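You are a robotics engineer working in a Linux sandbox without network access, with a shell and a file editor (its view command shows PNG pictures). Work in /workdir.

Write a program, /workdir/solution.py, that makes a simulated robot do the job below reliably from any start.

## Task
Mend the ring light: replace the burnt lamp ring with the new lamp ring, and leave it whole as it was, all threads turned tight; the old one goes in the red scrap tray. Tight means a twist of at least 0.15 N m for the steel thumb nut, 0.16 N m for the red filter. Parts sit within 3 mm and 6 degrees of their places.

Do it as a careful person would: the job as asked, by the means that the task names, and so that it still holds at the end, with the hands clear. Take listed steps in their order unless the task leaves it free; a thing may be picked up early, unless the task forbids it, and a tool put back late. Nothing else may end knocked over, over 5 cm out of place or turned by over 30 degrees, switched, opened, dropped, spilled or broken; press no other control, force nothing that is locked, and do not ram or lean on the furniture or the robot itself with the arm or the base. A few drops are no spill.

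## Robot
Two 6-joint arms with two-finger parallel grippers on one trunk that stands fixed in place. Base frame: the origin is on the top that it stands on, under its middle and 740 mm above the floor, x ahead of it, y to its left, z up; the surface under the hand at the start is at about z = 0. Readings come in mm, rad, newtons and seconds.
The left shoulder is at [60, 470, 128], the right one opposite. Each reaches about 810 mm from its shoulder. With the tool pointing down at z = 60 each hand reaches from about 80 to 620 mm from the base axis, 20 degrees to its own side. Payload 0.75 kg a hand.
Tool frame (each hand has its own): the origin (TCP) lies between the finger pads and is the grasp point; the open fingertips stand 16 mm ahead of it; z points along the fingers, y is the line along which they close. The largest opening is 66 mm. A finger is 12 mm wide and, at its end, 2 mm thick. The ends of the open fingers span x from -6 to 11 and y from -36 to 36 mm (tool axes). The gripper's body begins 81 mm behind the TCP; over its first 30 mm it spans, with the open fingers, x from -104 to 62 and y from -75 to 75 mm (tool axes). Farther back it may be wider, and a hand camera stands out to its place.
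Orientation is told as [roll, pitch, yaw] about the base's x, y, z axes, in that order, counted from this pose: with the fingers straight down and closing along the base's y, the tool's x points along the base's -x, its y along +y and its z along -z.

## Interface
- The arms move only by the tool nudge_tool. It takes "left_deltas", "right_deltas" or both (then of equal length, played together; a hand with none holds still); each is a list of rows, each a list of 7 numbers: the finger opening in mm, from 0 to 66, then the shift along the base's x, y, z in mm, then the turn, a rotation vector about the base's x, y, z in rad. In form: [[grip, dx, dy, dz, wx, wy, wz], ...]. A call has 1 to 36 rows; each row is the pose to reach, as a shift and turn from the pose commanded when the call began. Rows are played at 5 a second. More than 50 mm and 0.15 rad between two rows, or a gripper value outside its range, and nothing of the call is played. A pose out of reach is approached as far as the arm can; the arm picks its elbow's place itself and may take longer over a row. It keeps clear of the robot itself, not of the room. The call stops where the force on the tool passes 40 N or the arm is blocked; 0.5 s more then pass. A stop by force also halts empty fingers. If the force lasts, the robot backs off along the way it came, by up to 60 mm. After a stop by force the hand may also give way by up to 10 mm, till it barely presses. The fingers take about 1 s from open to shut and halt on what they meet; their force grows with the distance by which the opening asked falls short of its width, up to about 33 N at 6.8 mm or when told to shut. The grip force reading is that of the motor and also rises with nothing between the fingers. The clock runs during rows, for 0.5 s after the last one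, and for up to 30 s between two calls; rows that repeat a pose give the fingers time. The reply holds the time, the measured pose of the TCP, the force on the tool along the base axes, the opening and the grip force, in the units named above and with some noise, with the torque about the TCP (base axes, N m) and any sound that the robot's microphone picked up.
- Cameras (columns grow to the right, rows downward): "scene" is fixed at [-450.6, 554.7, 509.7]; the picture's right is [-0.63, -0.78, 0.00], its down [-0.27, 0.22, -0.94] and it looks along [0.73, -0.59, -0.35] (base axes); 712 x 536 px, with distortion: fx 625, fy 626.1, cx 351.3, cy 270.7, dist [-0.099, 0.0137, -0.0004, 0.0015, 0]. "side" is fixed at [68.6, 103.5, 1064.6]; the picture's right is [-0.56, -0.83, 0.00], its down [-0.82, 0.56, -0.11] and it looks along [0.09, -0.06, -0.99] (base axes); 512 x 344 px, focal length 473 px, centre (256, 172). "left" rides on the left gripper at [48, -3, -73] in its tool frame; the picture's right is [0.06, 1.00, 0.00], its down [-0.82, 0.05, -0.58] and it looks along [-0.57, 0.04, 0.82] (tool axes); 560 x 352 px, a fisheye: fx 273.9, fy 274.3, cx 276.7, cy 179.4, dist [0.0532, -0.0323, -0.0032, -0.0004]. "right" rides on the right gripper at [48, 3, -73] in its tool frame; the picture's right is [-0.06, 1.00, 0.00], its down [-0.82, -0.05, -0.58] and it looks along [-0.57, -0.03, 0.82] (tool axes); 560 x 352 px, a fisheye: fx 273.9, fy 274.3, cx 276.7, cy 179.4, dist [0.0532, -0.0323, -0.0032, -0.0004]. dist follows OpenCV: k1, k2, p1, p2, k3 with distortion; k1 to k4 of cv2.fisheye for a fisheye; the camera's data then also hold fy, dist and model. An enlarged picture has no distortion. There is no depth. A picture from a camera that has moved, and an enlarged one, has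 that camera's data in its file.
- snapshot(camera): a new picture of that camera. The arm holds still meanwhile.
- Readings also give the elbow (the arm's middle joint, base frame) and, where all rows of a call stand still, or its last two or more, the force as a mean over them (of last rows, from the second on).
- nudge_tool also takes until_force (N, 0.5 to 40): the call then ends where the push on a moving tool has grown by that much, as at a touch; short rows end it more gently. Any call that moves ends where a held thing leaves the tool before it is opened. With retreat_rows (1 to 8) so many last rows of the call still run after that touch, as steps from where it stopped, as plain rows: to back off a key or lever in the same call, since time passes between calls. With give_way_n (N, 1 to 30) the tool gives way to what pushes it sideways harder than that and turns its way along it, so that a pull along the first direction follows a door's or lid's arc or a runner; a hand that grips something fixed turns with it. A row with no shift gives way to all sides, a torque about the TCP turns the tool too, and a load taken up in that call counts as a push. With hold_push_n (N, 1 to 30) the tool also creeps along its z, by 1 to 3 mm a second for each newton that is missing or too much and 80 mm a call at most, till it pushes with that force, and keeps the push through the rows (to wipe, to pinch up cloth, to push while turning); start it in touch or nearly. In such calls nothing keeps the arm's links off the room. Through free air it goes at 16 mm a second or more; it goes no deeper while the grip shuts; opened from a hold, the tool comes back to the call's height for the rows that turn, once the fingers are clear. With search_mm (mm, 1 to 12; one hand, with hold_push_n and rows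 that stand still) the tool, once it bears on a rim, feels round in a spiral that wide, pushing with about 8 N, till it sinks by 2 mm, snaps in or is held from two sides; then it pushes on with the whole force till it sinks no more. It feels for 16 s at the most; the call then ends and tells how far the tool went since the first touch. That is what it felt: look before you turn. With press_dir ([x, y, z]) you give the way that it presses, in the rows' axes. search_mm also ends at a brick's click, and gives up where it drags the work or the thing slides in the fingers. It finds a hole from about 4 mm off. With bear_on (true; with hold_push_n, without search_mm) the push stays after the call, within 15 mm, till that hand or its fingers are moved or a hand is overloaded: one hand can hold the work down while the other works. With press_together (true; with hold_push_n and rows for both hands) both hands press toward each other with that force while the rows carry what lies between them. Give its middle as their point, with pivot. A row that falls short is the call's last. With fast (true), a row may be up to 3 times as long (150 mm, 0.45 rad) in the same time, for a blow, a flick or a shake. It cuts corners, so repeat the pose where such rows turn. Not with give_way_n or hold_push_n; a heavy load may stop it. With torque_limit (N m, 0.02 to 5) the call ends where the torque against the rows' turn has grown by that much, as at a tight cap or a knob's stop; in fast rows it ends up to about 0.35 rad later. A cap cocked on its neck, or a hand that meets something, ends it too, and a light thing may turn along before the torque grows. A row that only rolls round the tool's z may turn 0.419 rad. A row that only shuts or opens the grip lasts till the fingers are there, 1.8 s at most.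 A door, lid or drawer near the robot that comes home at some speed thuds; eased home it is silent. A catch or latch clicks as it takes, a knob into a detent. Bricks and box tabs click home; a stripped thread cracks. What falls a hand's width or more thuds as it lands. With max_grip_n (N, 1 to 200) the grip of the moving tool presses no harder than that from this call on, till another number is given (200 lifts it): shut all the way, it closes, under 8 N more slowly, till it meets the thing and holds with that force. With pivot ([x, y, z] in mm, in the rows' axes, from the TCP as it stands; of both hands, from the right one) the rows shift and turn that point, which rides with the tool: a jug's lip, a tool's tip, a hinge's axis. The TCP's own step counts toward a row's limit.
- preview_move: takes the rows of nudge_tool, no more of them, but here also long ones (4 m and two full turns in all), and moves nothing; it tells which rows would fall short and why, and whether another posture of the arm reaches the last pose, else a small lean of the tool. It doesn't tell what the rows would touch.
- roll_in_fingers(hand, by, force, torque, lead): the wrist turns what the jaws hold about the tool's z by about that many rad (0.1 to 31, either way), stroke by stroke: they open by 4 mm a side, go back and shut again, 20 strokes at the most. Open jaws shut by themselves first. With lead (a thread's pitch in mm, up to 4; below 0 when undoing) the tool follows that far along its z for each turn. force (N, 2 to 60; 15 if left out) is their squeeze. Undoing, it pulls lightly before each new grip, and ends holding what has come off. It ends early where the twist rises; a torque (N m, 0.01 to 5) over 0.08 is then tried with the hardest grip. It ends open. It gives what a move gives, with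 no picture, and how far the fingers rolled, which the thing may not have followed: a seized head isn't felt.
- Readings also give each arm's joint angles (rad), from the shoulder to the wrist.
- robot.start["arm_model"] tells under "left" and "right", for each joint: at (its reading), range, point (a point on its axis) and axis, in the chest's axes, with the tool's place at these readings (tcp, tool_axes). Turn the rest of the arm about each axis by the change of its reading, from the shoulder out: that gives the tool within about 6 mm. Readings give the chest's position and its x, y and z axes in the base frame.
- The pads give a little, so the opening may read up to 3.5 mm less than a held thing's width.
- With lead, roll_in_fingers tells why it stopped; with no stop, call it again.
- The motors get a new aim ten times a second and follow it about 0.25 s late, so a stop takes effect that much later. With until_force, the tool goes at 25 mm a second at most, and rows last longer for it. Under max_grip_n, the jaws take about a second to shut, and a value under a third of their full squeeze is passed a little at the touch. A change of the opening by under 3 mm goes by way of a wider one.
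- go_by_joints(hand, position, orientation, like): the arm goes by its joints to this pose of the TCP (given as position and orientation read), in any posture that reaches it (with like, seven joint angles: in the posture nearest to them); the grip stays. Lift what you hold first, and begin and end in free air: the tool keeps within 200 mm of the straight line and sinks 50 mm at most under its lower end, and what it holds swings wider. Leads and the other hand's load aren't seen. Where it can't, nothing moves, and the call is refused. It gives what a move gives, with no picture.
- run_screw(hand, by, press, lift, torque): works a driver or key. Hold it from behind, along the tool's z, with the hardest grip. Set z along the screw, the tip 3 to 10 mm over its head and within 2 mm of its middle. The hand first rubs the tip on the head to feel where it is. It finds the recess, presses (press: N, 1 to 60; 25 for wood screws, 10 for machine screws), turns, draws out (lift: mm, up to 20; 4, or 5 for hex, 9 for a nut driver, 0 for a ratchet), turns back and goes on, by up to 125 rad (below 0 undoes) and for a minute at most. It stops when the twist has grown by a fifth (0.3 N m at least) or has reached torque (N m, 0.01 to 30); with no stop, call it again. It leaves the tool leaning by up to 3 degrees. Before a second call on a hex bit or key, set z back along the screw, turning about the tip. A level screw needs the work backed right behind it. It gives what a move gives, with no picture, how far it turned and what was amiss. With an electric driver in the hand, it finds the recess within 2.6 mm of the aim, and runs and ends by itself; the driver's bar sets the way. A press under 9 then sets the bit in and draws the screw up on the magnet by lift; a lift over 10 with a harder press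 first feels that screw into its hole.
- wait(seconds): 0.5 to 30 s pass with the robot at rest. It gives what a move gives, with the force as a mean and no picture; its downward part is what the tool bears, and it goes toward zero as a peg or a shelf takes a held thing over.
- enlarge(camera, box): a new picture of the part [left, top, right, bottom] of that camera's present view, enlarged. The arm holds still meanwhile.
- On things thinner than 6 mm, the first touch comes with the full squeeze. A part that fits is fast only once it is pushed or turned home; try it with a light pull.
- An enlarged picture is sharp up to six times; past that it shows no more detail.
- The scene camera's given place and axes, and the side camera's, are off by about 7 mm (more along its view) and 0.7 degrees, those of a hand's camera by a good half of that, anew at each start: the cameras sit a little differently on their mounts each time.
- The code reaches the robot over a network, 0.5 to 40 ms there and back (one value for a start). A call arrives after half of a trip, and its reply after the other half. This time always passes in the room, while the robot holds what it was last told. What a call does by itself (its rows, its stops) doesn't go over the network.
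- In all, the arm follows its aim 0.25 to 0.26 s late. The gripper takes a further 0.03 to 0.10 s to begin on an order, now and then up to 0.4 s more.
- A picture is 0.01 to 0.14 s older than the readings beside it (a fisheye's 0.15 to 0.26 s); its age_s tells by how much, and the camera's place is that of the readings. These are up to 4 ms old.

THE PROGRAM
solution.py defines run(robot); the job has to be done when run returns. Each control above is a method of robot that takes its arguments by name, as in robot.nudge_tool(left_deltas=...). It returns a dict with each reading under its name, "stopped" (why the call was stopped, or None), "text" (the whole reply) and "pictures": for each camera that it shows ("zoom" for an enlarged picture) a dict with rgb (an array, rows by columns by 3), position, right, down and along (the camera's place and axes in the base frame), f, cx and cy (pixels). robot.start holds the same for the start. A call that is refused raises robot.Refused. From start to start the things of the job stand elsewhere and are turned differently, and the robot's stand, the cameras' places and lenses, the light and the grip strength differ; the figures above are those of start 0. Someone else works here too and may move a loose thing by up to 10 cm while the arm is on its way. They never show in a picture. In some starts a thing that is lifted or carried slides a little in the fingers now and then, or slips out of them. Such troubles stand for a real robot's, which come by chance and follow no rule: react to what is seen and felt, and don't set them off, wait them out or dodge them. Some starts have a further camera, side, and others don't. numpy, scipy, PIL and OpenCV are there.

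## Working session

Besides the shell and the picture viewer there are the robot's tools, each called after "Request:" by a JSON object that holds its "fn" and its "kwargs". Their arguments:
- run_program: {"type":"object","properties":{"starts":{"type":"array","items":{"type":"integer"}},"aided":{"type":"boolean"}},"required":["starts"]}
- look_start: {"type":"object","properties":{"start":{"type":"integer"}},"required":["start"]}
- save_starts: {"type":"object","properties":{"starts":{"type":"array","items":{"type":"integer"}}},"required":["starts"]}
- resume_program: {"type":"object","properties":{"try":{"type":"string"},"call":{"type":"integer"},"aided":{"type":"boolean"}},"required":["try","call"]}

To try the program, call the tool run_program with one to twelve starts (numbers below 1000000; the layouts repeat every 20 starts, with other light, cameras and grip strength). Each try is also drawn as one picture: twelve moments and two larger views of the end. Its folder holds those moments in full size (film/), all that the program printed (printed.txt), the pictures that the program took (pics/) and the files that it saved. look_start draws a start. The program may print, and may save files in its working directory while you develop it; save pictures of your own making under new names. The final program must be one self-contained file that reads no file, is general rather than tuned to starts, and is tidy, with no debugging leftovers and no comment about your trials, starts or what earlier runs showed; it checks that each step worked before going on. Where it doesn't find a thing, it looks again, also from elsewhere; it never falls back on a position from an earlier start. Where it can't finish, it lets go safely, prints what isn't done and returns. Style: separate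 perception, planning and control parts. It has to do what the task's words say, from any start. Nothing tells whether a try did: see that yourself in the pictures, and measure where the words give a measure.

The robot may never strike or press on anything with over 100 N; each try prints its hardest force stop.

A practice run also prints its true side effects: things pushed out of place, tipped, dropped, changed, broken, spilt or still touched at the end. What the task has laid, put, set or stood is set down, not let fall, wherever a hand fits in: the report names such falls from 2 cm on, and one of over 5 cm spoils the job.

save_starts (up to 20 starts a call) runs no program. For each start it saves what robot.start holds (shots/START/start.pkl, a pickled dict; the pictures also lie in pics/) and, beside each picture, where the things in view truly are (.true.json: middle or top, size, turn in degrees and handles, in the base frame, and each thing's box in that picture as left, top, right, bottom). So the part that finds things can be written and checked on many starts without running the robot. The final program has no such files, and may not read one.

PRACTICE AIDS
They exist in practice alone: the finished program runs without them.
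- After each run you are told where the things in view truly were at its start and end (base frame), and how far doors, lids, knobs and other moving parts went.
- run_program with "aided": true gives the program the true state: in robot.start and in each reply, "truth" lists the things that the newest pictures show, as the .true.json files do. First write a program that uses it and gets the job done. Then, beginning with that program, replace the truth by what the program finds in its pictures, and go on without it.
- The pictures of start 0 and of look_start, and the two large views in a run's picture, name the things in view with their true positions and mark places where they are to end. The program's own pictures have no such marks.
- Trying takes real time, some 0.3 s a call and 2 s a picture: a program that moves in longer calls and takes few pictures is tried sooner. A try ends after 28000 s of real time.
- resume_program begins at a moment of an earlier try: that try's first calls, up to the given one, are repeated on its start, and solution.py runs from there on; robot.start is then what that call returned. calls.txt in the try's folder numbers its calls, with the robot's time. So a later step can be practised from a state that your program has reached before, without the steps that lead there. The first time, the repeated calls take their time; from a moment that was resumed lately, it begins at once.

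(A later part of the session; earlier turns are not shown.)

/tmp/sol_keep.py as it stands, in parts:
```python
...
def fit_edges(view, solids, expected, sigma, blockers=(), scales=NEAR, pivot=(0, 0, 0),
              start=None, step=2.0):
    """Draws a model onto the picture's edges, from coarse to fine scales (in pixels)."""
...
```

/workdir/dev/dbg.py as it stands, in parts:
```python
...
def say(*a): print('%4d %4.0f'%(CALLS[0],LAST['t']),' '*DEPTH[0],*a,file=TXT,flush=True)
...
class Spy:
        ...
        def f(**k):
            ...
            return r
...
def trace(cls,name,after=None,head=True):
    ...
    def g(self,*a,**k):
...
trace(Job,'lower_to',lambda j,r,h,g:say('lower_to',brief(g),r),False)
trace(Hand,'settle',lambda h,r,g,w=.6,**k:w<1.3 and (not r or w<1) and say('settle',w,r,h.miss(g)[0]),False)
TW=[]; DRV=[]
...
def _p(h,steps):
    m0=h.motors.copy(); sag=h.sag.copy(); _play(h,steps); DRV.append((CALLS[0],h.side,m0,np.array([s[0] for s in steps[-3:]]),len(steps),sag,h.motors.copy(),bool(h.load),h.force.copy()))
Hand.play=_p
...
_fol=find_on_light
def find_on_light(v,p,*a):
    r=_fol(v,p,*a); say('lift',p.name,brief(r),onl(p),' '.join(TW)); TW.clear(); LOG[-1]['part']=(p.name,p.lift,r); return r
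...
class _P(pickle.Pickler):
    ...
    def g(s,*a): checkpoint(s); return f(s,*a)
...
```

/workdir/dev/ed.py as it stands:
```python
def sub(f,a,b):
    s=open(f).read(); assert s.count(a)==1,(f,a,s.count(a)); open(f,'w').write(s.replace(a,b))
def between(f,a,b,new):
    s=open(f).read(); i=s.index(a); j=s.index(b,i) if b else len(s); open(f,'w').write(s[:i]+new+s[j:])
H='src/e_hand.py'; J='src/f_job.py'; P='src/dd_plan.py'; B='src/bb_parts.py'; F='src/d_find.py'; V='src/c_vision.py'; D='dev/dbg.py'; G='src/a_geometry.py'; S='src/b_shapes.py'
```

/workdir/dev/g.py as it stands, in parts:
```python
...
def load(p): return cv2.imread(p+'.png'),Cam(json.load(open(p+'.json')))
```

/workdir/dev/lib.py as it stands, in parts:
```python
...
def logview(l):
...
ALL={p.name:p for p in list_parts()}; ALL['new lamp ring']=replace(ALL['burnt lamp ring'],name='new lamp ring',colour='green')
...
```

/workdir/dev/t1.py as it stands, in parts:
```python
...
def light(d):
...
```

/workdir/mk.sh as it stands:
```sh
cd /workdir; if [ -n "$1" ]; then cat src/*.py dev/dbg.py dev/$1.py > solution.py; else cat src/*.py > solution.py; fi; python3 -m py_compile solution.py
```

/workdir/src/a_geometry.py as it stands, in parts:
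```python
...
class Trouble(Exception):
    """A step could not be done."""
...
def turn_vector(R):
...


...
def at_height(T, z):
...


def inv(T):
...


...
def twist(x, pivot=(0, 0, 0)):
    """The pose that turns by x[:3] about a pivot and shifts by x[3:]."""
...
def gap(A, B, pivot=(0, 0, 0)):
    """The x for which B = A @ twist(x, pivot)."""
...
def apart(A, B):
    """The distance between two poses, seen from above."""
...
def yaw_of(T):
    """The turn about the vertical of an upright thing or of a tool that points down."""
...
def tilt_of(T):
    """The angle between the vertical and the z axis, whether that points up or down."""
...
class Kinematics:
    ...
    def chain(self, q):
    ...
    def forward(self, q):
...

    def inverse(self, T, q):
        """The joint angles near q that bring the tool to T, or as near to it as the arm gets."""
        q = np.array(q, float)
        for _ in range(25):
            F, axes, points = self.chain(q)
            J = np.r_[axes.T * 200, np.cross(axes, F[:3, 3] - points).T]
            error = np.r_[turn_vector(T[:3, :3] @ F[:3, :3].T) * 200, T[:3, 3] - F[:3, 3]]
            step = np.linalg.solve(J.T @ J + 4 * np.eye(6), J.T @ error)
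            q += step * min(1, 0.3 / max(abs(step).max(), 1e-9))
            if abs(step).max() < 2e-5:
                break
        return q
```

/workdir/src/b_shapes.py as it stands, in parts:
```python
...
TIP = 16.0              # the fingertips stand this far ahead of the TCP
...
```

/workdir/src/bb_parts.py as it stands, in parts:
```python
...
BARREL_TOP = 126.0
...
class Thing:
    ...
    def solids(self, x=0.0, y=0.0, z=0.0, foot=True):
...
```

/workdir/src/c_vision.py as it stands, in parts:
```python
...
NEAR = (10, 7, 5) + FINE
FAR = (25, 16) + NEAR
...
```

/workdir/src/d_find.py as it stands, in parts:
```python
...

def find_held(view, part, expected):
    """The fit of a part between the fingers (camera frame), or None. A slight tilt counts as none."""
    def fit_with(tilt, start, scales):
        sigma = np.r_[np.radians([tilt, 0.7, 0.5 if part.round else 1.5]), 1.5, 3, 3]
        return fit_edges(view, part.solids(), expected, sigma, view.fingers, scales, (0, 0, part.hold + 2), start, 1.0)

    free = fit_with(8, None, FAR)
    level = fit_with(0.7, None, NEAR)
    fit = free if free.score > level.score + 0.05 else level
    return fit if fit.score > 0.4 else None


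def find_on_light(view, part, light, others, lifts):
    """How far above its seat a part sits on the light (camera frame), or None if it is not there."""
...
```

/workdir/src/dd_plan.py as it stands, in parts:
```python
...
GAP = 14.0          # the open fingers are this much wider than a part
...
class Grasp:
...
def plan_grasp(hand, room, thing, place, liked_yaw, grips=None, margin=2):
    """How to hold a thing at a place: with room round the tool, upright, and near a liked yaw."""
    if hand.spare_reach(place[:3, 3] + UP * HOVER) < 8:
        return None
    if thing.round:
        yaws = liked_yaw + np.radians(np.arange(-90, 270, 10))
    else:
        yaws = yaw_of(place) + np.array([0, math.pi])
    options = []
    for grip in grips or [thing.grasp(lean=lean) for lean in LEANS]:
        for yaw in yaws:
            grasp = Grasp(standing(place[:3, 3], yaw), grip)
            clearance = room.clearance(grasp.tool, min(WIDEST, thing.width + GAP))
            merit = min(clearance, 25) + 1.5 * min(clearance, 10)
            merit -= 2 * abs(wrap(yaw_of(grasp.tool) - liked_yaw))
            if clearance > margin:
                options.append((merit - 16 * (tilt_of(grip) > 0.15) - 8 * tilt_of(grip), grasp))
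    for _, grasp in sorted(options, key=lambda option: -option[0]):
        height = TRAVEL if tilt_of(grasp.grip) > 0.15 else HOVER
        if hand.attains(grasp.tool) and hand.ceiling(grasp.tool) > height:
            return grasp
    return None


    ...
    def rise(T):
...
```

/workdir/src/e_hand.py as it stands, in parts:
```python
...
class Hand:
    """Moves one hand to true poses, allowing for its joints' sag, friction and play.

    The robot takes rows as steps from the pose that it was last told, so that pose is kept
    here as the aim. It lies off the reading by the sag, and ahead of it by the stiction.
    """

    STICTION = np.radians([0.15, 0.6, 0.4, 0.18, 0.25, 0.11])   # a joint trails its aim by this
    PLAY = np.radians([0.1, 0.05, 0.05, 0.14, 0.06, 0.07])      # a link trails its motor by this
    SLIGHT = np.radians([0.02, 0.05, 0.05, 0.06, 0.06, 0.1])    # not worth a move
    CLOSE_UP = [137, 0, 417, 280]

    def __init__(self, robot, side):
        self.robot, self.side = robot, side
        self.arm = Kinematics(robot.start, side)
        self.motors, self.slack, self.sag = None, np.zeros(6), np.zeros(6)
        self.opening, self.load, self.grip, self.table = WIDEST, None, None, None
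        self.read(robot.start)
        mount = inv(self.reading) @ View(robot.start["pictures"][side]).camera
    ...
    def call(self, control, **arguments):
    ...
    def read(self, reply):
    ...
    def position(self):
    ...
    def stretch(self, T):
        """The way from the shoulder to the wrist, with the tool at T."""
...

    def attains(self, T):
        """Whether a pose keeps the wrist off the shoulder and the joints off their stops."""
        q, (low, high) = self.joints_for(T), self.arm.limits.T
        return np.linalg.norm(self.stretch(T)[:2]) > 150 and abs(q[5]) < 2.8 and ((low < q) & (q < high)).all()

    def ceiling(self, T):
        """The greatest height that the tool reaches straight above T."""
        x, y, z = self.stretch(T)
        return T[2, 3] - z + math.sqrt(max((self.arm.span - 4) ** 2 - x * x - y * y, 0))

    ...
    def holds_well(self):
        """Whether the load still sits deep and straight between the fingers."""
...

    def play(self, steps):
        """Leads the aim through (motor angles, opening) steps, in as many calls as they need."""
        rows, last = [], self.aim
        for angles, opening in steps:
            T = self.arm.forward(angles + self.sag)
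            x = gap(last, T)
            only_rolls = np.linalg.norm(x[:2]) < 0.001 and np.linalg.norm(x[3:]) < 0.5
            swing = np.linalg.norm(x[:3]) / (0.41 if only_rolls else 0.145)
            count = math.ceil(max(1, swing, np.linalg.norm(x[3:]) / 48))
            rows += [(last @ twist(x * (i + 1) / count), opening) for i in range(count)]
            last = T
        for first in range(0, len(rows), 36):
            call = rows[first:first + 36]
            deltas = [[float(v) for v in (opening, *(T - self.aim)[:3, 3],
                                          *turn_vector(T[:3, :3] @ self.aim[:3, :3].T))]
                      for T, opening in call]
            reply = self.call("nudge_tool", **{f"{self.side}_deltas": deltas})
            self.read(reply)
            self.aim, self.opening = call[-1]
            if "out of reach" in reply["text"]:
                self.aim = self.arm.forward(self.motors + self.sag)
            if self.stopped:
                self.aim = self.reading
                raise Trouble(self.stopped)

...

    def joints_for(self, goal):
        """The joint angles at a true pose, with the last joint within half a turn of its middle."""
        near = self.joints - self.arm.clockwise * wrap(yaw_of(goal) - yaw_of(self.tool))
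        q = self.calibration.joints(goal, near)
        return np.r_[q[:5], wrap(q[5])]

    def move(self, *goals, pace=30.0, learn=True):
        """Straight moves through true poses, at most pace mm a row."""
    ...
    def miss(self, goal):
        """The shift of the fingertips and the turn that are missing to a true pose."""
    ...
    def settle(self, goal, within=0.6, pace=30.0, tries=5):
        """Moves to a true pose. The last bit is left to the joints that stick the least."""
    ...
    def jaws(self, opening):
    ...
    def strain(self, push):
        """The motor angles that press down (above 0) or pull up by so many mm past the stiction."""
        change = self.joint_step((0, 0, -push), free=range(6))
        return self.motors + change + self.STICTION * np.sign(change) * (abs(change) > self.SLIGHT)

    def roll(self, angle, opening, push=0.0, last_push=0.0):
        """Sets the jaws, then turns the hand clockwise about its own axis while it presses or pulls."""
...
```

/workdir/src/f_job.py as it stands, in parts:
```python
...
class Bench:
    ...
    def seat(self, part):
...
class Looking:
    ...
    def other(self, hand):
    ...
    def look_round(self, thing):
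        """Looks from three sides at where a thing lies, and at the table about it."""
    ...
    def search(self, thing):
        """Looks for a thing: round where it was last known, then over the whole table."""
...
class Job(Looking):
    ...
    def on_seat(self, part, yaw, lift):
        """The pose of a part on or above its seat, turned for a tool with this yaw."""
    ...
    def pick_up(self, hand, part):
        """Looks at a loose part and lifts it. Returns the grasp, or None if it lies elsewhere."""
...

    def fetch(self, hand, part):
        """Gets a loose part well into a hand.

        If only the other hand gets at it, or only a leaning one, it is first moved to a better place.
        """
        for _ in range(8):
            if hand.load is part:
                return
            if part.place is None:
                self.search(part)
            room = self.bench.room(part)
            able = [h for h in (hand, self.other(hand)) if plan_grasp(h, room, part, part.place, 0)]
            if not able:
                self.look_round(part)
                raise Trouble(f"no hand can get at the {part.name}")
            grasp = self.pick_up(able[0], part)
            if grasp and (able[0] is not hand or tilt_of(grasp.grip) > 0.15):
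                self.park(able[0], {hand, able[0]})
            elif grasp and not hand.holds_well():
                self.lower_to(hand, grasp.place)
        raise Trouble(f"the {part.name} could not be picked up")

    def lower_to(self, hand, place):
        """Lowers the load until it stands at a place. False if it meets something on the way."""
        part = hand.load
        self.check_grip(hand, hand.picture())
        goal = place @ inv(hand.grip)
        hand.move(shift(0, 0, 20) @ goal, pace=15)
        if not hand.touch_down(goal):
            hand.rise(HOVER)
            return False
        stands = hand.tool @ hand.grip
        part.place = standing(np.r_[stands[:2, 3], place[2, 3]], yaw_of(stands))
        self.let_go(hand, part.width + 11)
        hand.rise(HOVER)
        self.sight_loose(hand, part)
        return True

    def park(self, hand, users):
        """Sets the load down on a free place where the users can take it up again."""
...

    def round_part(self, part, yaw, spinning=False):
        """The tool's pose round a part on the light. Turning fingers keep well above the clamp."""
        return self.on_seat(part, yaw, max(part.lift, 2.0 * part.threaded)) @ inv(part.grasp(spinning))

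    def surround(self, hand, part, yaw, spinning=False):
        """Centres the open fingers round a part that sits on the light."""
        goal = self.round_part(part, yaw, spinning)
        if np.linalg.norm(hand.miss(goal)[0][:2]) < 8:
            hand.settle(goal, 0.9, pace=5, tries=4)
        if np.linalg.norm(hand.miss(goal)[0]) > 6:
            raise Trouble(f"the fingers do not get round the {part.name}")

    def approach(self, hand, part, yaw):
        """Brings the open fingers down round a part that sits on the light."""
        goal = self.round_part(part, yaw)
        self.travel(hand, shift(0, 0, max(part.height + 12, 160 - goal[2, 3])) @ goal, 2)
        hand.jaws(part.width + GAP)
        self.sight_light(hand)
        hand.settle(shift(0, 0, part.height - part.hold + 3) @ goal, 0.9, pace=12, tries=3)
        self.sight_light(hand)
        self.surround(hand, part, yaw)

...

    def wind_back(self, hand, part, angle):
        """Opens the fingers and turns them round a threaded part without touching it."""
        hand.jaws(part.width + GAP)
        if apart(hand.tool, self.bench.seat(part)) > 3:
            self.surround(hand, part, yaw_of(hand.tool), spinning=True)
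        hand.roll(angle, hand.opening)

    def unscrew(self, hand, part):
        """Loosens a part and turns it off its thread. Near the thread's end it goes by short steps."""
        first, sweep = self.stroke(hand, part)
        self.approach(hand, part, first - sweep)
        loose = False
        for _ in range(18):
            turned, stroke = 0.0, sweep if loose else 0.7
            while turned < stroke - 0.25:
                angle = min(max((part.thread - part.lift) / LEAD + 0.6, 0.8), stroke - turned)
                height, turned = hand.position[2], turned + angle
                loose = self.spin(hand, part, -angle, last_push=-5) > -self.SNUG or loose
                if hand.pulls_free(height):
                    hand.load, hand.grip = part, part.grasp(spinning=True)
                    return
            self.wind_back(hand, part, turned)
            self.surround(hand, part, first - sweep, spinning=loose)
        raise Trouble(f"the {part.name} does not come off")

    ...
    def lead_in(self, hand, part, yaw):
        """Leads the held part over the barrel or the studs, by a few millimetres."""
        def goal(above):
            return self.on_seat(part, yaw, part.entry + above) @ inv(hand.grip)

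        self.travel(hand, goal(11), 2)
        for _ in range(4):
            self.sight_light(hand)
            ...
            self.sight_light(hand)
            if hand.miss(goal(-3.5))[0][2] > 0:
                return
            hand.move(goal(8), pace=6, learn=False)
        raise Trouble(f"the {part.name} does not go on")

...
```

```bash
cd /workdir; cat > /tmp/e.py <<'E'
exec(open('dev/ed.py').read())
# grip measurement
between(F,'def find_held','def find_on_light','''def find_held(view, part, expected):
    """The fit of a part between the fingers (camera frame), or None. A slight tilt counts as none."""
    def fit_with(tilt, scales):
        sigma = np.r_[np.radians([tilt, 0.3, 0.5 if part.round else 1.5]), 1.5, 3, 3]
        return fit_edges(view, part.solids(), expected, sigma, view.fingers, scales,
                         (0, 0, part.height / 2), step=1.0)

    level, free = fit_with(0.2, NEAR), fit_with(8, FAR)
    fit = free if free.score > level.score + 0.07 else level
    return fit if fit.score > 0.4 else None


''')
# arm
sub(G,'''    def inverse(self, T, q):''','''    def lever(self, q):
        """How far the wrist stands out from the shoulder, seen from above."""
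        return np.linalg.norm((self.chain(q)[2][4] - self.shoulder)[:2])

    def inverse(self, T, q):''')
between(H,'    STICTION =','    CLOSE_UP','''    STICTION = np.radians([0.18, 0.2, 0.46, 0.19, 0.22, 0.11])  # a joint trails its aim by this
    PLAY = np.radians([0.1, 0.05, 0.05, 0.14, 0.06, 0.07])      # a link trails its motor by this
    SLIGHT = np.radians([0.02, 0.05, 0.05, 0.06, 0.06, 0.1])    # not worth a move
    LOADING = np.radians([0, 0.0014, 0, 0, 0, 0])   # more stiction for each mm of the arm's lever
''')
between(H,'    def play(self','    def joints_for','''    def stiction(self, q):
        return self.STICTION + self.LOADING * self.arm.lever(q)

    def aim_for(self, q):
        """The aim that holds the motors at q. The shoulder sags the more, the more it is loaded."""
        return self.arm.forward(q + self.sag - 2 * self.LOADING * (self.arm.lever(q) - 200))

    def play(self, steps):
        """Leads the aim through (motor angles, opening) steps, in as many calls as they need."""
        goals = [(self.aim_for(q), opening) for q, opening in steps]
        while goals:
            rows, T = [], self.aim
            while goals and len(rows) < 36:
                x, opening = gap(T, goals[0][0]), goals[0][1]
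                only_rolls = np.linalg.norm(x[:2]) < 0.001 and np.linalg.norm(x[3:]) < 0.5
                swing = np.linalg.norm(x[:3]) / (0.41 if only_rolls else 0.145)
                count = math.ceil(max(1, swing, np.linalg.norm(x[3:]) / 48))
                T = T @ twist(x / count) if count > 1 else goals.pop(0)[0]
                rows.append(np.r_[opening, (T - self.aim)[:3, 3], turn_vector((T @ inv(self.aim))[:3, :3])])
            reply = self.call("nudge_tool", **{f"{self.side}_deltas": np.array(rows).tolist()})
            self.read(reply)
            self.aim, self.opening = T, opening
            if "out of reach" in reply["text"]:
                self.aim = self.aim_for(self.motors)
            if self.stopped:
                self.aim = self.reading
                raise Trouble(self.stopped)

    def drive(self, path, learn=True):
        """Leads the links through closely spaced joint angles, and leaves the joints relaxed."""
        steps, links, ways = [], self.joints, np.zeros(6)
        for following in path:
            moving = abs(following - links) * math.sqrt(len(path)) > self.SLIGHT
            ways = np.where(moving, np.sign(following - links), ways)
            links = following
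            motors = np.where(ways != 0, links + ways * self.PLAY, self.motors)
            steps.append((motors + ways * self.stiction(motors), self.opening))
        self.play(steps + [steps[-1], (motors, self.opening)])
        if learn:
            self.sag += 0.4 * np.clip(motors - self.motors, -0.02, 0.02)

''')
sub(H,'''        return self.motors + change + self.STICTION * np.sign(change) * (abs(change) > self.SLIGHT)''','''        ways = np.sign(change) * (abs(change) > self.SLIGHT)
        return self.motors + change + ways * self.stiction(self.motors)''')
between(H,'    def attains','    def ceiling','''    def attains(self, T):
        """Whether a pose is within reach, not too near the shoulder, and off the joints' stops."""
        if self.ceiling(T) < T[2, 3] or np.linalg.norm(self.stretch(T)[:2]) < 150:
            return False
        q, (low, high) = self.joints_for(T), self.arm.limits.T
        return abs(q[5]) < 2.8 and ((low + 0.03 < q) & (q < high - 0.03)).all()

''')
sub(P,'        if hand.attains(grasp.tool) and hand.ceiling(grasp.tool) > height:','        if hand.attains(grasp.tool) and hand.attains(at_height(grasp.tool, height)):')
between(J,'    def fetch(self','    def lower_to','''    def fetch(self, hand, part):
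        """Gets a loose part well into a hand.

        If only the other hand gets at it, or only a leaning one, it is first moved to a better place.
        """
        for _ in range(10):
            holder = next((h for h in self.hands if h.load is part), None)
            if holder is hand and hand.holds_well():
                return
            if holder:
                self.park(holder, {hand, holder})
            if part.place is None:
                self.search(part)
            room = self.bench.room(part)
            able = [h for h in (hand, self.other(hand)) if plan_grasp(h, room, part, part.place, 0)]
            if not able:
                self.look_round(part)
                raise Trouble(f"no hand can get at the {part.name}")
            grasp = self.pick_up(able[0], part)
            if grasp and tilt_of(grasp.grip) < 0.15 and not able[0].holds_well():
                self.lower_to(able[0], grasp.place)
        raise Trouble(f"the {part.name} could not be picked up")

''')
between(J,'    def round_part','    def approach','''    def round_part(self, part, yaw, spinning=False):
        """The tool's pose round a part on the light, with the fingertips well above the next part."""
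        lift = max(part.lift, 2.0) if part.threaded else part.lift + 1.4
        return self.on_seat(part, yaw, lift) @ inv(part.grasp(spinning))

    def surround(self, hand, part, yaw, spinning=False):
        """Centres the open fingers round a part that sits on the light."""
        goal = self.round_part(part, yaw, spinning)
        if np.linalg.norm(hand.miss(goal)[0][:2]) < 8:
            hand.settle(goal, 0.9, pace=5, tries=6)
        way = hand.miss(goal)[0]
        if np.linalg.norm(way) > 5 or way[2] > (4 if part.threaded else 2):
            raise Trouble(f"the fingers do not get round the {part.name}")

''')
between(J,'    def wind_back','    def unscrew','''    def wind_back(self, hand, part, angle):
        """Opens the fingers and turns them round a threaded part, clear of the clamp and the barrel."""
        hand.jaws(part.width + GAP)
        if apart(hand.tool, self.bench.seat(part)) > 3:
            self.surround(hand, part, yaw_of(hand.tool), spinning=True)
        hand.roll(angle, hand.opening, push=min(0, hand.position[2] - TIP - BARREL_TOP - 1))

''')
sub(J,'''            if hand.miss(goal(-3.5))[0][2] > 0:
                return
            hand.move(goal(8), pace=6, learn=False)
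''','''            held = hand.tool @ hand.grip
            if held[2, 3] < part.seat[2] + part.entry - 3.5 and tilt_of(held) < 0.12:
                return
            hand.rise(hand.position[2] + 16)
            if not hand.holds_well():
                break
''')
sub(D,"trace(Hand,'settle',lambda h,r,g,w=.6,**k:w<1.3 and (not r or w<1) and say('settle',w,r,h.miss(g)[0]),False)","trace(Hand,'settle',lambda h,r,g,w=.6,**k:w<1.3 and say('settle',w,r,h.miss(g)[0]),False)")
sub(D,"m0=h.motors.copy(); sag=h.sag.copy();","m0=h.motors.copy(); sag=h.sag-2*h.LOADING*(h.arm.lever(steps[-1][0])-200);")
E
python3 /tmp/e.py; sh mk.sh full; cat dev/t20.py; cat > dev/t27.py <<'E'
exec(open('dev/lib.py').read())
import glob
for run in sys.argv[1:]:
    L=pics.load(run); last=None; out=[]
    for l in L:
        if l['load'] and l['model'] is None:
            p=ALL[l['load']]
            if l['load']!=last: grip=l['grip']; out.append('|'+p.name[:3])
            v=logview({**l,'grip':grip}); f=find_held(v,p,inv(l['M'])@grip)
            if f: grip=l['M']@f.T; g=gap(p.grasp(),grip,(0,0,p.hold)); out.append('%.0f'%np.degrees(g[0]))
            else: out.append('NONE')
        last=l['load']
    print(run,' '.join(out))
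E
python3 dev/t27.py 022_start50 022_start55 022_start68 021_start46 021_start61
```

```text
exec(open('/workdir/dev/lib.py').read())
from collections import defaultdict
R=defaultdict(list)
for run in sys.argv[1:]:
  for l in pics.load(run):
    if 'T' not in l or l['load'] or l['model']: continue
    v=logview(l); M=[ALL[n] for n in l['mounted']]
    names=list(ALL)[:8]
    cand=[(M[-1],True)] if M else []
    nxt=[ALL[n] for n in names if n not in l['mounted']]
    if nxt and not 'new lamp ring' in l['mounted']: cand.append((nxt[0],False))
    if 'part' in l: cand=[(ALL[l['part'][0]],True)]
    for part,there in cand:
        others=[m for m in M if m is not part]; light=l['T']
        seat, blockers = light @ shift(*part.seat), v.blockers + screens(light_solids(others), light)
        sigma = np.r_[0.008, 0.008, 0.004, 0.4, 0.4, 3]
        lifts=[l['part'][1]] if 'part' in l else [0] if there else np.arange(0,part.entry+1,4)
        fits = [fit_edges(v, part.solids(foot=False), seat @ shift(0, 0, lift), sigma, blockers, NEAR[2:],(0, 0, part.height), step=1.0) for lift in lifts]
        f=max(fits,key=lambda f:f.score); R[part.name.replace('left ','').replace('right ',''),there].append((f.score,colour_share(v,apply(f.T,face_points(part)),part.colour),apply(inv(seat) @ f.T, UP * part.height)[2] - part.height if 'part' not in l else 0))
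for k in sorted(R):
    a=np.array(R[k]); print(k,len(a),'score',np.percentile(a[:,0],[0,10,50,100]),'col',np.percentile(a[:,1],[0,10,50,100]),'lift',np.percentile(a[:,2],[0,100]))
022_start50 |red 0 0 |rig -0 -0 |lef 0 |lam 0 1 |pol -0 -0 |dif 2 2 |ref 0 2 |bur 0 1 |new -0 -0 -0 -0 |ref 0 0 0 1 |dif 0 1 1 1 |pol -0 -0 0 0 |lam 0 0 0 0 |lef -23 -23 |lef -0 0 0 -0
022_start55 |red -0 -0 |rig -0 -0 |lef -0 -0 |lam 0 0 |pol -0 -0 |dif 0 -0 |ref -0 -0 |bur 0 0 |bur -0 -0 |new -0 -0 -0 -0 |ref 0 0 0 0 |dif -0 2 2 3 |pol 0 0 0 0 |lam 0 0 0 0 |lef -0 -0 -0 0 |rig -0 -0 -0 0 |red 0 0 0 0
022_start68 |red 0 0 |rig -0 -0 |lef 0 0 |lam 0 0 |pol -0 -0 |dif -0 -0 |ref 2 2 |bur -0 -0 |new -0 -0 -0 -0 |ref -0 0 1 1 |dif -0 -0 -0 -0 |pol -0 -0 -0 -0 |lam 0 0 0 1 |lef 0 0 0 0 |rig -0 -0 -0 0 |red 0 0 0 0
021_start46 |red 0 -0 |rig 0 -0 |lef 0 0 |lam 0 0 |pol -0 -0 |dif 0 0 |ref 0 0 |bur 0 0 |bur -0 -0 |new -0 -0 -0 -0 |ref 0 0 1 1 |dif -0 0 0 1 |pol -0 -0 -0 -0 |lam 0 0 0 1 |lef -0 0 -0 0 |rig -0 -0 -0 0 -0 0 4 |red -0 2 2 2
021_start61 |red 0 0 |rig 0 0 |lef -0 -0 |lam 0 0 |pol -0 -0 |dif 0 0 |ref 0 0 |bur 0 0 |bur 0 -0 |new -0 -0 |new -0 -0 -0 -1 |ref 2 2 2 2 |dif -0 0 0 1 |pol -0 -0 -0 -0 |lam -0 -1 -1 -1 |lef -0 -0 -0 -0 -0 -0 -0 |rig -0 -0 -0 -0 |red 0 0 0 0
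```

```bash
cd /workdir; wc -l src/*.py; cat mk.sh; cat dev/ed.py; ls runs | tail -20
```

```text
  165 src/a_geometry.py
  130 src/b_shapes.py
  102 src/bb_parts.py
  217 src/c_vision.py
  157 src/d_find.py
  183 src/dd_plan.py
  264 src/e_hand.py
  573 src/f_job.py
 1791 total
cd /workdir; if [ -n "$1" ]; then cat src/*.py dev/dbg.py dev/$1.py > solution.py; else cat src/*.py > solution.py; fi; python3 -m py_compile solution.py
def sub(f,a,b):
    s=open(f).read(); assert s.count(a)==1,(f,a,s.count(a)); open(f,'w').write(s.replace(a,b))
def between(f,a,b,new):
    s=open(f).read(); i=s.index(a); j=s.index(b,i) if b else len(s); open(f,'w').write(s[:i]+new+s[j:])
H='src/e_hand.py'; J='src/f_job.py'; P='src/dd_plan.py'; B='src/bb_parts.py'; F='src/d_find.py'; V='src/c_vision.py'; D='dev/dbg.py'; G='src/a_geometry.py'; S='src/b_shapes.py'
019_start47
020_start41
021_start46
021_start50
021_start52
021_start55
021_start56
021_start57
021_start59
021_start60
021_start61
021_start62
021_start63
021_start68
022_start50
022_start55
022_start56
022_start62
022_start68
022_start70
```

```bash
cd /workdir; cat src/a_geometry.py src/b_shapes.py src/bb_parts.py
```

```text
"""Mend the ring light: take it apart, swap the lamp ring, and put it together again.

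Lengths are in mm, angles in rad, poses are 4 x 4 matrices. The file has five parts: geometry,
the shapes of things, perception, planning, and control (one hand, then the job itself).
"""
import math
from contextlib import suppress
from dataclasses import dataclass, replace
from functools import lru_cache

import cv2
import numpy as np
from scipy import ndimage
from scipy.optimize import least_squares
from scipy.spatial import ConvexHull
from scipy.spatial.transform import Rotation

# ======================================================================================
# Geometry
# ======================================================================================

DOWN = np.diag([-1.0, 1.0, -1.0])
UP = np.array([0.0, 0.0, 1.0])


class Trouble(Exception):
    """A step could not be done."""


def turn(vector):
    return cv2.Rodrigues(np.array(vector, float))[0]


def turn_vector(R):
    return Rotation.from_matrix(R).as_rotvec()


def pose(R=None, p=(0, 0, 0)):
    T = np.eye(4)
    T[:3, 3] = p
    if R is not None:
        T[:3, :3] = R
    return T


def shift(x, y, z):
    return pose(None, (x, y, z))


def standing(p, yaw=0.0):
    """The pose of a thing that stands upright at p."""
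    return pose(turn([0, 0, yaw]), p)


def pointing_down(p, yaw):
    """The pose of a tool at p with its fingers straight down."""
    return pose(turn([0, 0, yaw]) @ DOWN, p)


def at_height(T, z):
    return shift(0, 0, z - T[2, 3]) @ T


def inv(T):
    return pose(T[:3, :3].T, -T[:3, :3].T @ T[:3, 3])


def apply(T, points):
    return np.asarray(points, float) @ T[:3, :3].T + T[:3, 3]


def twist(x, pivot=(0, 0, 0)):
    """The pose that turns by x[:3] about a pivot and shifts by x[3:]."""
    R = turn(x[:3])
    return pose(R, pivot - R @ pivot + x[3:])


def gap(A, B, pivot=(0, 0, 0)):
    """The x for which B = A @ twist(x, pivot)."""
    E = inv(A) @ B
    return np.r_[turn_vector(E[:3, :3]), apply(E, pivot) - pivot]


def apart(A, B):
    """The distance between two poses, seen from above."""
    return np.linalg.norm((A - B)[:2, 3])


def spread(degrees, mm):
    """Standard deviations for the six parts of a twist."""
    return np.r_[np.radians(degrees) * np.ones(3), mm * np.ones(3)]


def wrap(angle, period=2 * math.pi):
    return (angle + period / 2) % period - period / 2


def yaw_of(T):
    """The turn about the vertical of an upright thing or of a tool that points down."""
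    return math.atan2(-T[0, 1], T[1, 1])


def tilt_of(T):
    """The angle between the vertical and the z axis, whether that points up or down."""
    return math.acos(min(abs(T[2, 2]), 1))


def orthonormal(columns):
    u, _, vt = np.linalg.svd(np.array(columns, float).T)
    return u @ vt


def heading(angle):
    return np.array([math.cos(angle), math.sin(angle), 0.0])


class Kinematics:
    """One arm's six joints, as the robot describes them."""

    JOINTS = [0, 1, 3, 4, 5, 6]

    def __init__(self, start, side):
        model = start["arm_model"][side]
        chest = pose(orthonormal(start["chest axes"]), start["chest position"])
        self.rest = np.array(model["at"])[self.JOINTS]
        self.limits = np.array(model["range"])[self.JOINTS]
        self.points = apply(chest, np.array(model["point"])[self.JOINTS])
        axes = np.array(model["axis"])[self.JOINTS] @ chest[:3, :3].T
        self.axes = axes / np.linalg.norm(axes, axis=1, keepdims=True)
        self.tool = chest @ pose(orthonormal(model["tool_axes"]), model["tcp"])
        self.shoulder, elbow, wrist = self.points[[1, 2, 4]]
        self.span = np.linalg.norm(elbow - self.shoulder) + np.linalg.norm(wrist - elbow)
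        self.hand_length = np.linalg.norm(self.tool[:3, 3] - wrist)
        self.clockwise = np.eye(6)[5] * np.sign(self.axes[5] @ self.tool[:3, 2])

    def chain(self, q):
        T, axes, points = np.eye(4), [], []
        for axis, point, angle in zip(self.axes, self.points, q - self.rest):
            axes.append(T[:3, :3] @ axis)
            points.append(apply(T, point))
            R = turn(axis * angle)
            T = T @ pose(R, point - R @ point)
        return T @ self.tool, np.array(axes), np.array(points)

    def forward(self, q):
        return self.chain(q)[0]

    def lever(self, q):
        """How far the wrist stands out from the shoulder, seen from above."""
        return np.linalg.norm((self.chain(q)[2][4] - self.shoulder)[:2])

    def inverse(self, T, q):
        """The joint angles near q that bring the tool to T, or as near to it as the arm gets."""
        q = np.array(q, float)
        for _ in range(25):
            F, axes, points = self.chain(q)
            J = np.r_[axes.T * 200, np.cross(axes, F[:3, 3] - points).T]
            error = np.r_[turn_vector(T[:3, :3] @ F[:3, :3].T) * 200, T[:3, 3] - F[:3, 3]]
            step = np.linalg.solve(J.T @ J + 4 * np.eye(6), J.T @ error)
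            q += step * min(1, 0.3 / max(abs(step).max(), 1e-9))
            if abs(step).max() < 2e-5:
                break
        return q


# ======================================================================================
# Shapes
# ======================================================================================

def circle(centre, radius, count):
    """Points on a circle and the tangents there."""
    a = np.arange(count) * 2 * math.pi / count
    return np.array(centre) + radius * np.c_[np.cos(a), np.sin(a)], np.c_[-np.sin(a), np.cos(a)]


def lifted(points, z):
    return np.c_[points, np.full(len(points), z)]


class Prism:
    """A convex solid with upright sides; bores are (x, y, radius). Its edges count by weight."""

    def __init__(self, outline, z0, z1, bores=(), weight=1.0, foot=True):
        self.outline = np.array(outline, float)
        self.z0, self.z1, self.bores, self.weight, self.foot = z0, z1, bores, weight, foot
        sides = np.roll(self.outline, -1, 0) - self.outline
        self.lengths = np.linalg.norm(sides, axis=1)
        self.tangents = sides / self.lengths[:, None]
        self.normals = np.c_[self.tangents[:, 1], -self.tangents[:, 0]]
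        walls = np.c_[lifted(self.normals, 0), -(self.normals * self.outline).sum(1)]
        self.planes = np.r_[walls, [[0, 0, 1, -z1], [0, 0, -1, z0]]]

    def rim(self, step):
        counts = np.maximum(1, np.round(self.lengths / step)).astype(int)
        side = np.repeat(np.arange(len(counts)), counts)
        along = np.concatenate([(np.arange(n) + 0.5) / n for n in counts]) * self.lengths[side]
        return self.outline[side] + self.tangents[side] * along[:, None], self.tangents[side]

    def flanks(self, eye):
        facing = ((eye[:2] - self.outline) * self.normals).sum(1) > 0
        return self.outline[facing != np.roll(facing, 1)]

    def edges(self, eye, step):
        """Points on the edges that face an eye, and the edges' directions there."""
        rim, tangents = self.rim(step)
        facing = ((eye[:2] - rim) * np.c_[tangents[:, 1], -tangents[:, 0]]).sum(1) > 0
        found = []
        for z, face_seen, wanted in ((self.z1, eye[2] > self.z1, True),
                                     (self.z0, eye[2] < self.z0, self.foot or eye[2] < self.z0)):
            seen = (facing | face_seen) & wanted
            found.append((lifted(rim[seen], z), lifted(tangents[seen], 0)))
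            for x, y, radius in self.bores if face_seen else ():
                points, along = circle((x, y), radius, max(14, int(2 * math.pi * radius / step)))
                found.append((lifted(points, z), lifted(along, 0)))
        heights = np.arange(self.z0 + step / 2, self.z1 - step / 4, step)
        for corner in self.flanks(eye):
            found.append((np.c_[np.tile(corner, (len(heights), 1)), heights],
                          np.tile(UP, (len(heights), 1))))
        return tuple(np.concatenate(column) for column in zip(*found))


class Round(Prism):
    """An upright cylinder."""

    def __init__(self, radius, z0, z1, at=(0, 0), bore=0, **options):
        self.centre, self.radius = np.array(at, float), radius
        bores = [(*at, bore)] if bore else ()
        super().__init__(circle(at, radius, 18)[0], z0, z1, bores, **options)

    def rim(self, step):
        return circle(self.centre, self.radius, max(10, int(2 * math.pi * self.radius / step)))

    def flanks(self, eye):
        towards = eye[:2] - self.centre
        distance = np.linalg.norm(towards)
        if distance <= self.radius:
            return []
        a = math.atan2(towards[1], towards[0]) + np.array([-1, 1]) * math.acos(self.radius / distance)
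        return self.centre + self.radius * np.c_[np.cos(a), np.sin(a)]


class Wire:
    """Straight edges that hide nothing."""

    weight = 1.0
    planes = np.array([[0.0, 0.0, 0.0, 1.0]])

    def __init__(self, segments):
        self.segments = np.array(segments, float)

    def edges(self, eye, step):
        points, directions = [], []
        for a, b in self.segments:
            length = np.linalg.norm(b - a)
            along = np.linspace(0.1, 0.9, max(4, int(2 * length / step)))
            points.append(a + (b - a) * along[:, None])
            directions.append(np.tile((b - a) / length, (len(along), 1)))
        return np.concatenate(points), np.concatenate(directions)


def block(half_x, half_y, z0, z1, **options):
    corners = [(half_x, -half_y), (half_x, half_y), (-half_x, half_y), (-half_x, -half_y)]
    return Prism(corners, z0, z1, **options)


def lozenge(z0, z1, **options):
    """The outline that the lamp clamp and the shelf under the rings share."""
    half = [(26, -14), (26, 14), (10, 52.9), (-10, 52.9)]
    return Prism(half + [(-x, -y) for x, y in half], z0, z1, **options)


# The gripper, in its tool frame.
TIP = 16.0              # the fingertips stand this far ahead of the TCP
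WIDEST = 66.0


def finger_edges(width):
    """The edges of the two fingers that the hand's camera sees in outline."""
    edges = [[(8.5, -0.18, 16), (-1.4, -0.18, 16.1)],
             [(-1.6, -0.15, 15.7), (-14.5, 3.43, -19.6)],
             [(8.63, 1.9, 15.1), (15.8, 17.37, -20.4)]]
    return [Wire([[(x, side * (width / 2 + y), z) for x, y, z in edge]
                  for edge in edges for side in (1, -1)])]


def finger_hulls(width):
    """The bounding planes of each finger, a little generous."""
    levels = ((17, (-3.5, 10.5), (-0.8, 3)), (-45, (-27, 25), (3, 30)), (-80, (-33, 37), (3, 30)))
    hulls = []
    for side in (1, -1):
        corners = [(x, side * (width / 2 + y), z) for z, xs, ys in levels for x in xs for y in ys]
        hulls.append(np.unique(ConvexHull(corners).equations.round(6), axis=0))
    return hulls


@lru_cache(maxsize=None)
def gripper_points(opening):
    """Points that fill the gripper, in sheets at rising heights above the fingertips."""
    inner = opening / 2
    sheets = [(h - 8, -2.5 - 0.36 * h, 9 + 0.27 * h, inner, inner + min(2 + 0.43 * h, 30))
              for h in range(8, 100, 8)]
    sheets += [(h, 30, 64, 0, 30) for h in (84, 98, 112)]
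    sheets += [(h, *box) for h in (95, 111) for box in ((-37, 37, 0, 77), (-104, -30, 0, 50))]
    sheets += [(h, -104, 80, 0, 77) for h in (128, 150)]
    return np.array([(x, side * y, TIP - h) for h, x0, x1, y0, y1 in sheets for side in (1, -1)
                     for x in np.linspace(x0, x1, 2 + int((x1 - x0) / 8))
                     for y in np.linspace(y0, y1, 2 + int((y1 - y0) / 8))])


# The robot's own mast, in the base frame.
MAST = [Round(56, 0, 62), Round(37, 0, 104), Round(26, 0, 150, (-7, 0)), Round(30, 0, 500, (-28, 0))]

# The ring light, with its origin on the table under the barrel and its posts along y.
POST_Y = 43.0
BARREL_TOP = 126.0
STUD_TOP = 130.0
LEAD = 1.0 / (2 * math.pi)      # the threads' advance for each radian
FRAME = [block(44.3, 59.4, 0, 8), block(22.1, 22.1, 7, 57, weight=0.5, foot=False),
         block(19.7, 35.6, 7, 34.6, weight=0.5, foot=False), lozenge(57, 62),
         Round(12.3, 62, 124.3, weight=0.7, foot=False)]
FRAME += [Round(5.9, 62, 109, (0, y), foot=False) for y in (-POST_Y, POST_Y)]
FRAME += [Round(2.9, 109, 128, (0, y), foot=False) for y in (-POST_Y, POST_Y)]
FRAME += [Round(4.15, 7, 8.5, (x, y), foot=False) for x in (-33.1, 33.1) for y in (-48.1, 48.1)]

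# The scrap tray, with its long sides along y.
TRAY_INSIDE = (45.0, 55.0)
TRAY_FLOOR = 4.0


@dataclass(eq=False)
class Thing:
    """A part of the light, or the tray. Its origin is the middle of its underside."""

    name: str
    kind: str               # "ring", "clamp", "nut", "filter" or "tray"
    colour: str
    width: float            # along its x, between the faces that the fingers hold
    height: float
    hold: float = 0.0       # the height of the fingertips above its underside when it is held
    seat: tuple = None      # its place in the light's frame
    bore: float = 0.0       # the radius of the hole in its top
    thread: float = 0.0     # the lift at which its thread begins
    lift: float = 0.0       # how far above its seat it sits while it is on the light
    place: np.ndarray = None    # its pose while it lies loose

    @property
    def threaded(self):
        return self.thread > 0

    @property
    def round(self):
        return self.kind in ("ring", "nut", "filter")

    @property
    def entry(self):
        """The lift at which it comes free of the barrel or the studs."""
        return (STUD_TOP if self.kind in ("clamp", "nut") else BARREL_TOP) - self.seat[2]

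    def solids(self, x=0.0, y=0.0, z=0.0, foot=True):
        top = z + self.height
        if self.kind == "clamp":
            return [lozenge(z, top, bores=[(0, 0, self.bore), (0, POST_Y, 4.4), (0, -POST_Y, 4.4)])]
        if self.kind == "tray":
            a, b = TRAY_INSIDE
            rim = [[(s * a, -b, top), (s * a, b, top)] for s in (1, -1)]
            rim += [[(-a, s * b, top), (a, s * b, top)] for s in (1, -1)]
            return [block(a + 4.5, b + 4.5, z, top), Wire(rim)]
        if self.kind == "nut":
            return [Round(11.5, z + 5.2, top - 0.8, (x, y), weight=0.5),
                    Round(10.9, top - 0.8, top, (x, y), self.bore, foot=False)]
        return [Round(self.width / 2, z, top, (x, y), self.bore, foot=foot)]

    def grasp(self, spinning=False, lean=0.0):
        """Its pose in the frame of a tool that holds it mid-pad, or on its axis to spin it.

        A leaning tool has its camera's side raised, away from what stands close by.
        """
        fingertips = pose(turn([0, -lean, 0]), (0.7 if spinning or lean else 2.8, 0, TIP))
        return fingertips @ pose(DOWN @ turn(UP * math.pi / 2), (0, 0, self.hold))


def list_parts():
    """The light's parts from the bottom up."""
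    return [Thing("burnt lamp ring", "ring", "brown", 51.4, 12, 4, (0, 0, 62), 13.4),
            Thing("reflector ring", "ring", "gold", 51.4, 12, 3.5, (0, 0, 76), 15.3),
            Thing("diffuser ring", "ring", "white", 51.4, 10, 3, (0, 0, 88), 13.4),
            Thing("polariser ring", "ring", "blue", 51.4, 10, 3, (0, 0, 98), 13.4),
            Thing("lamp clamp", "clamp", "black", 52, 8, 2.5, (0, 0, 109), 13.8),
            Thing("left thumb nut", "nut", "steel", 22.8, 15.8, 3, (0, POST_Y, 117), 4.0, 6.1),
            Thing("right thumb nut", "nut", "steel", 22.8, 15.8, 3, (0, -POST_Y, 117), 4.0, 6.1),
            Thing("red filter", "filter", "red", 34.7, 14.1, 3, (0, 0, 117), 0.0, 2.0)]


def light_solids(mounted):
    return FRAME + [s for part in mounted for s in part.solids(*(part.seat + UP * part.lift), foot=False)]
```

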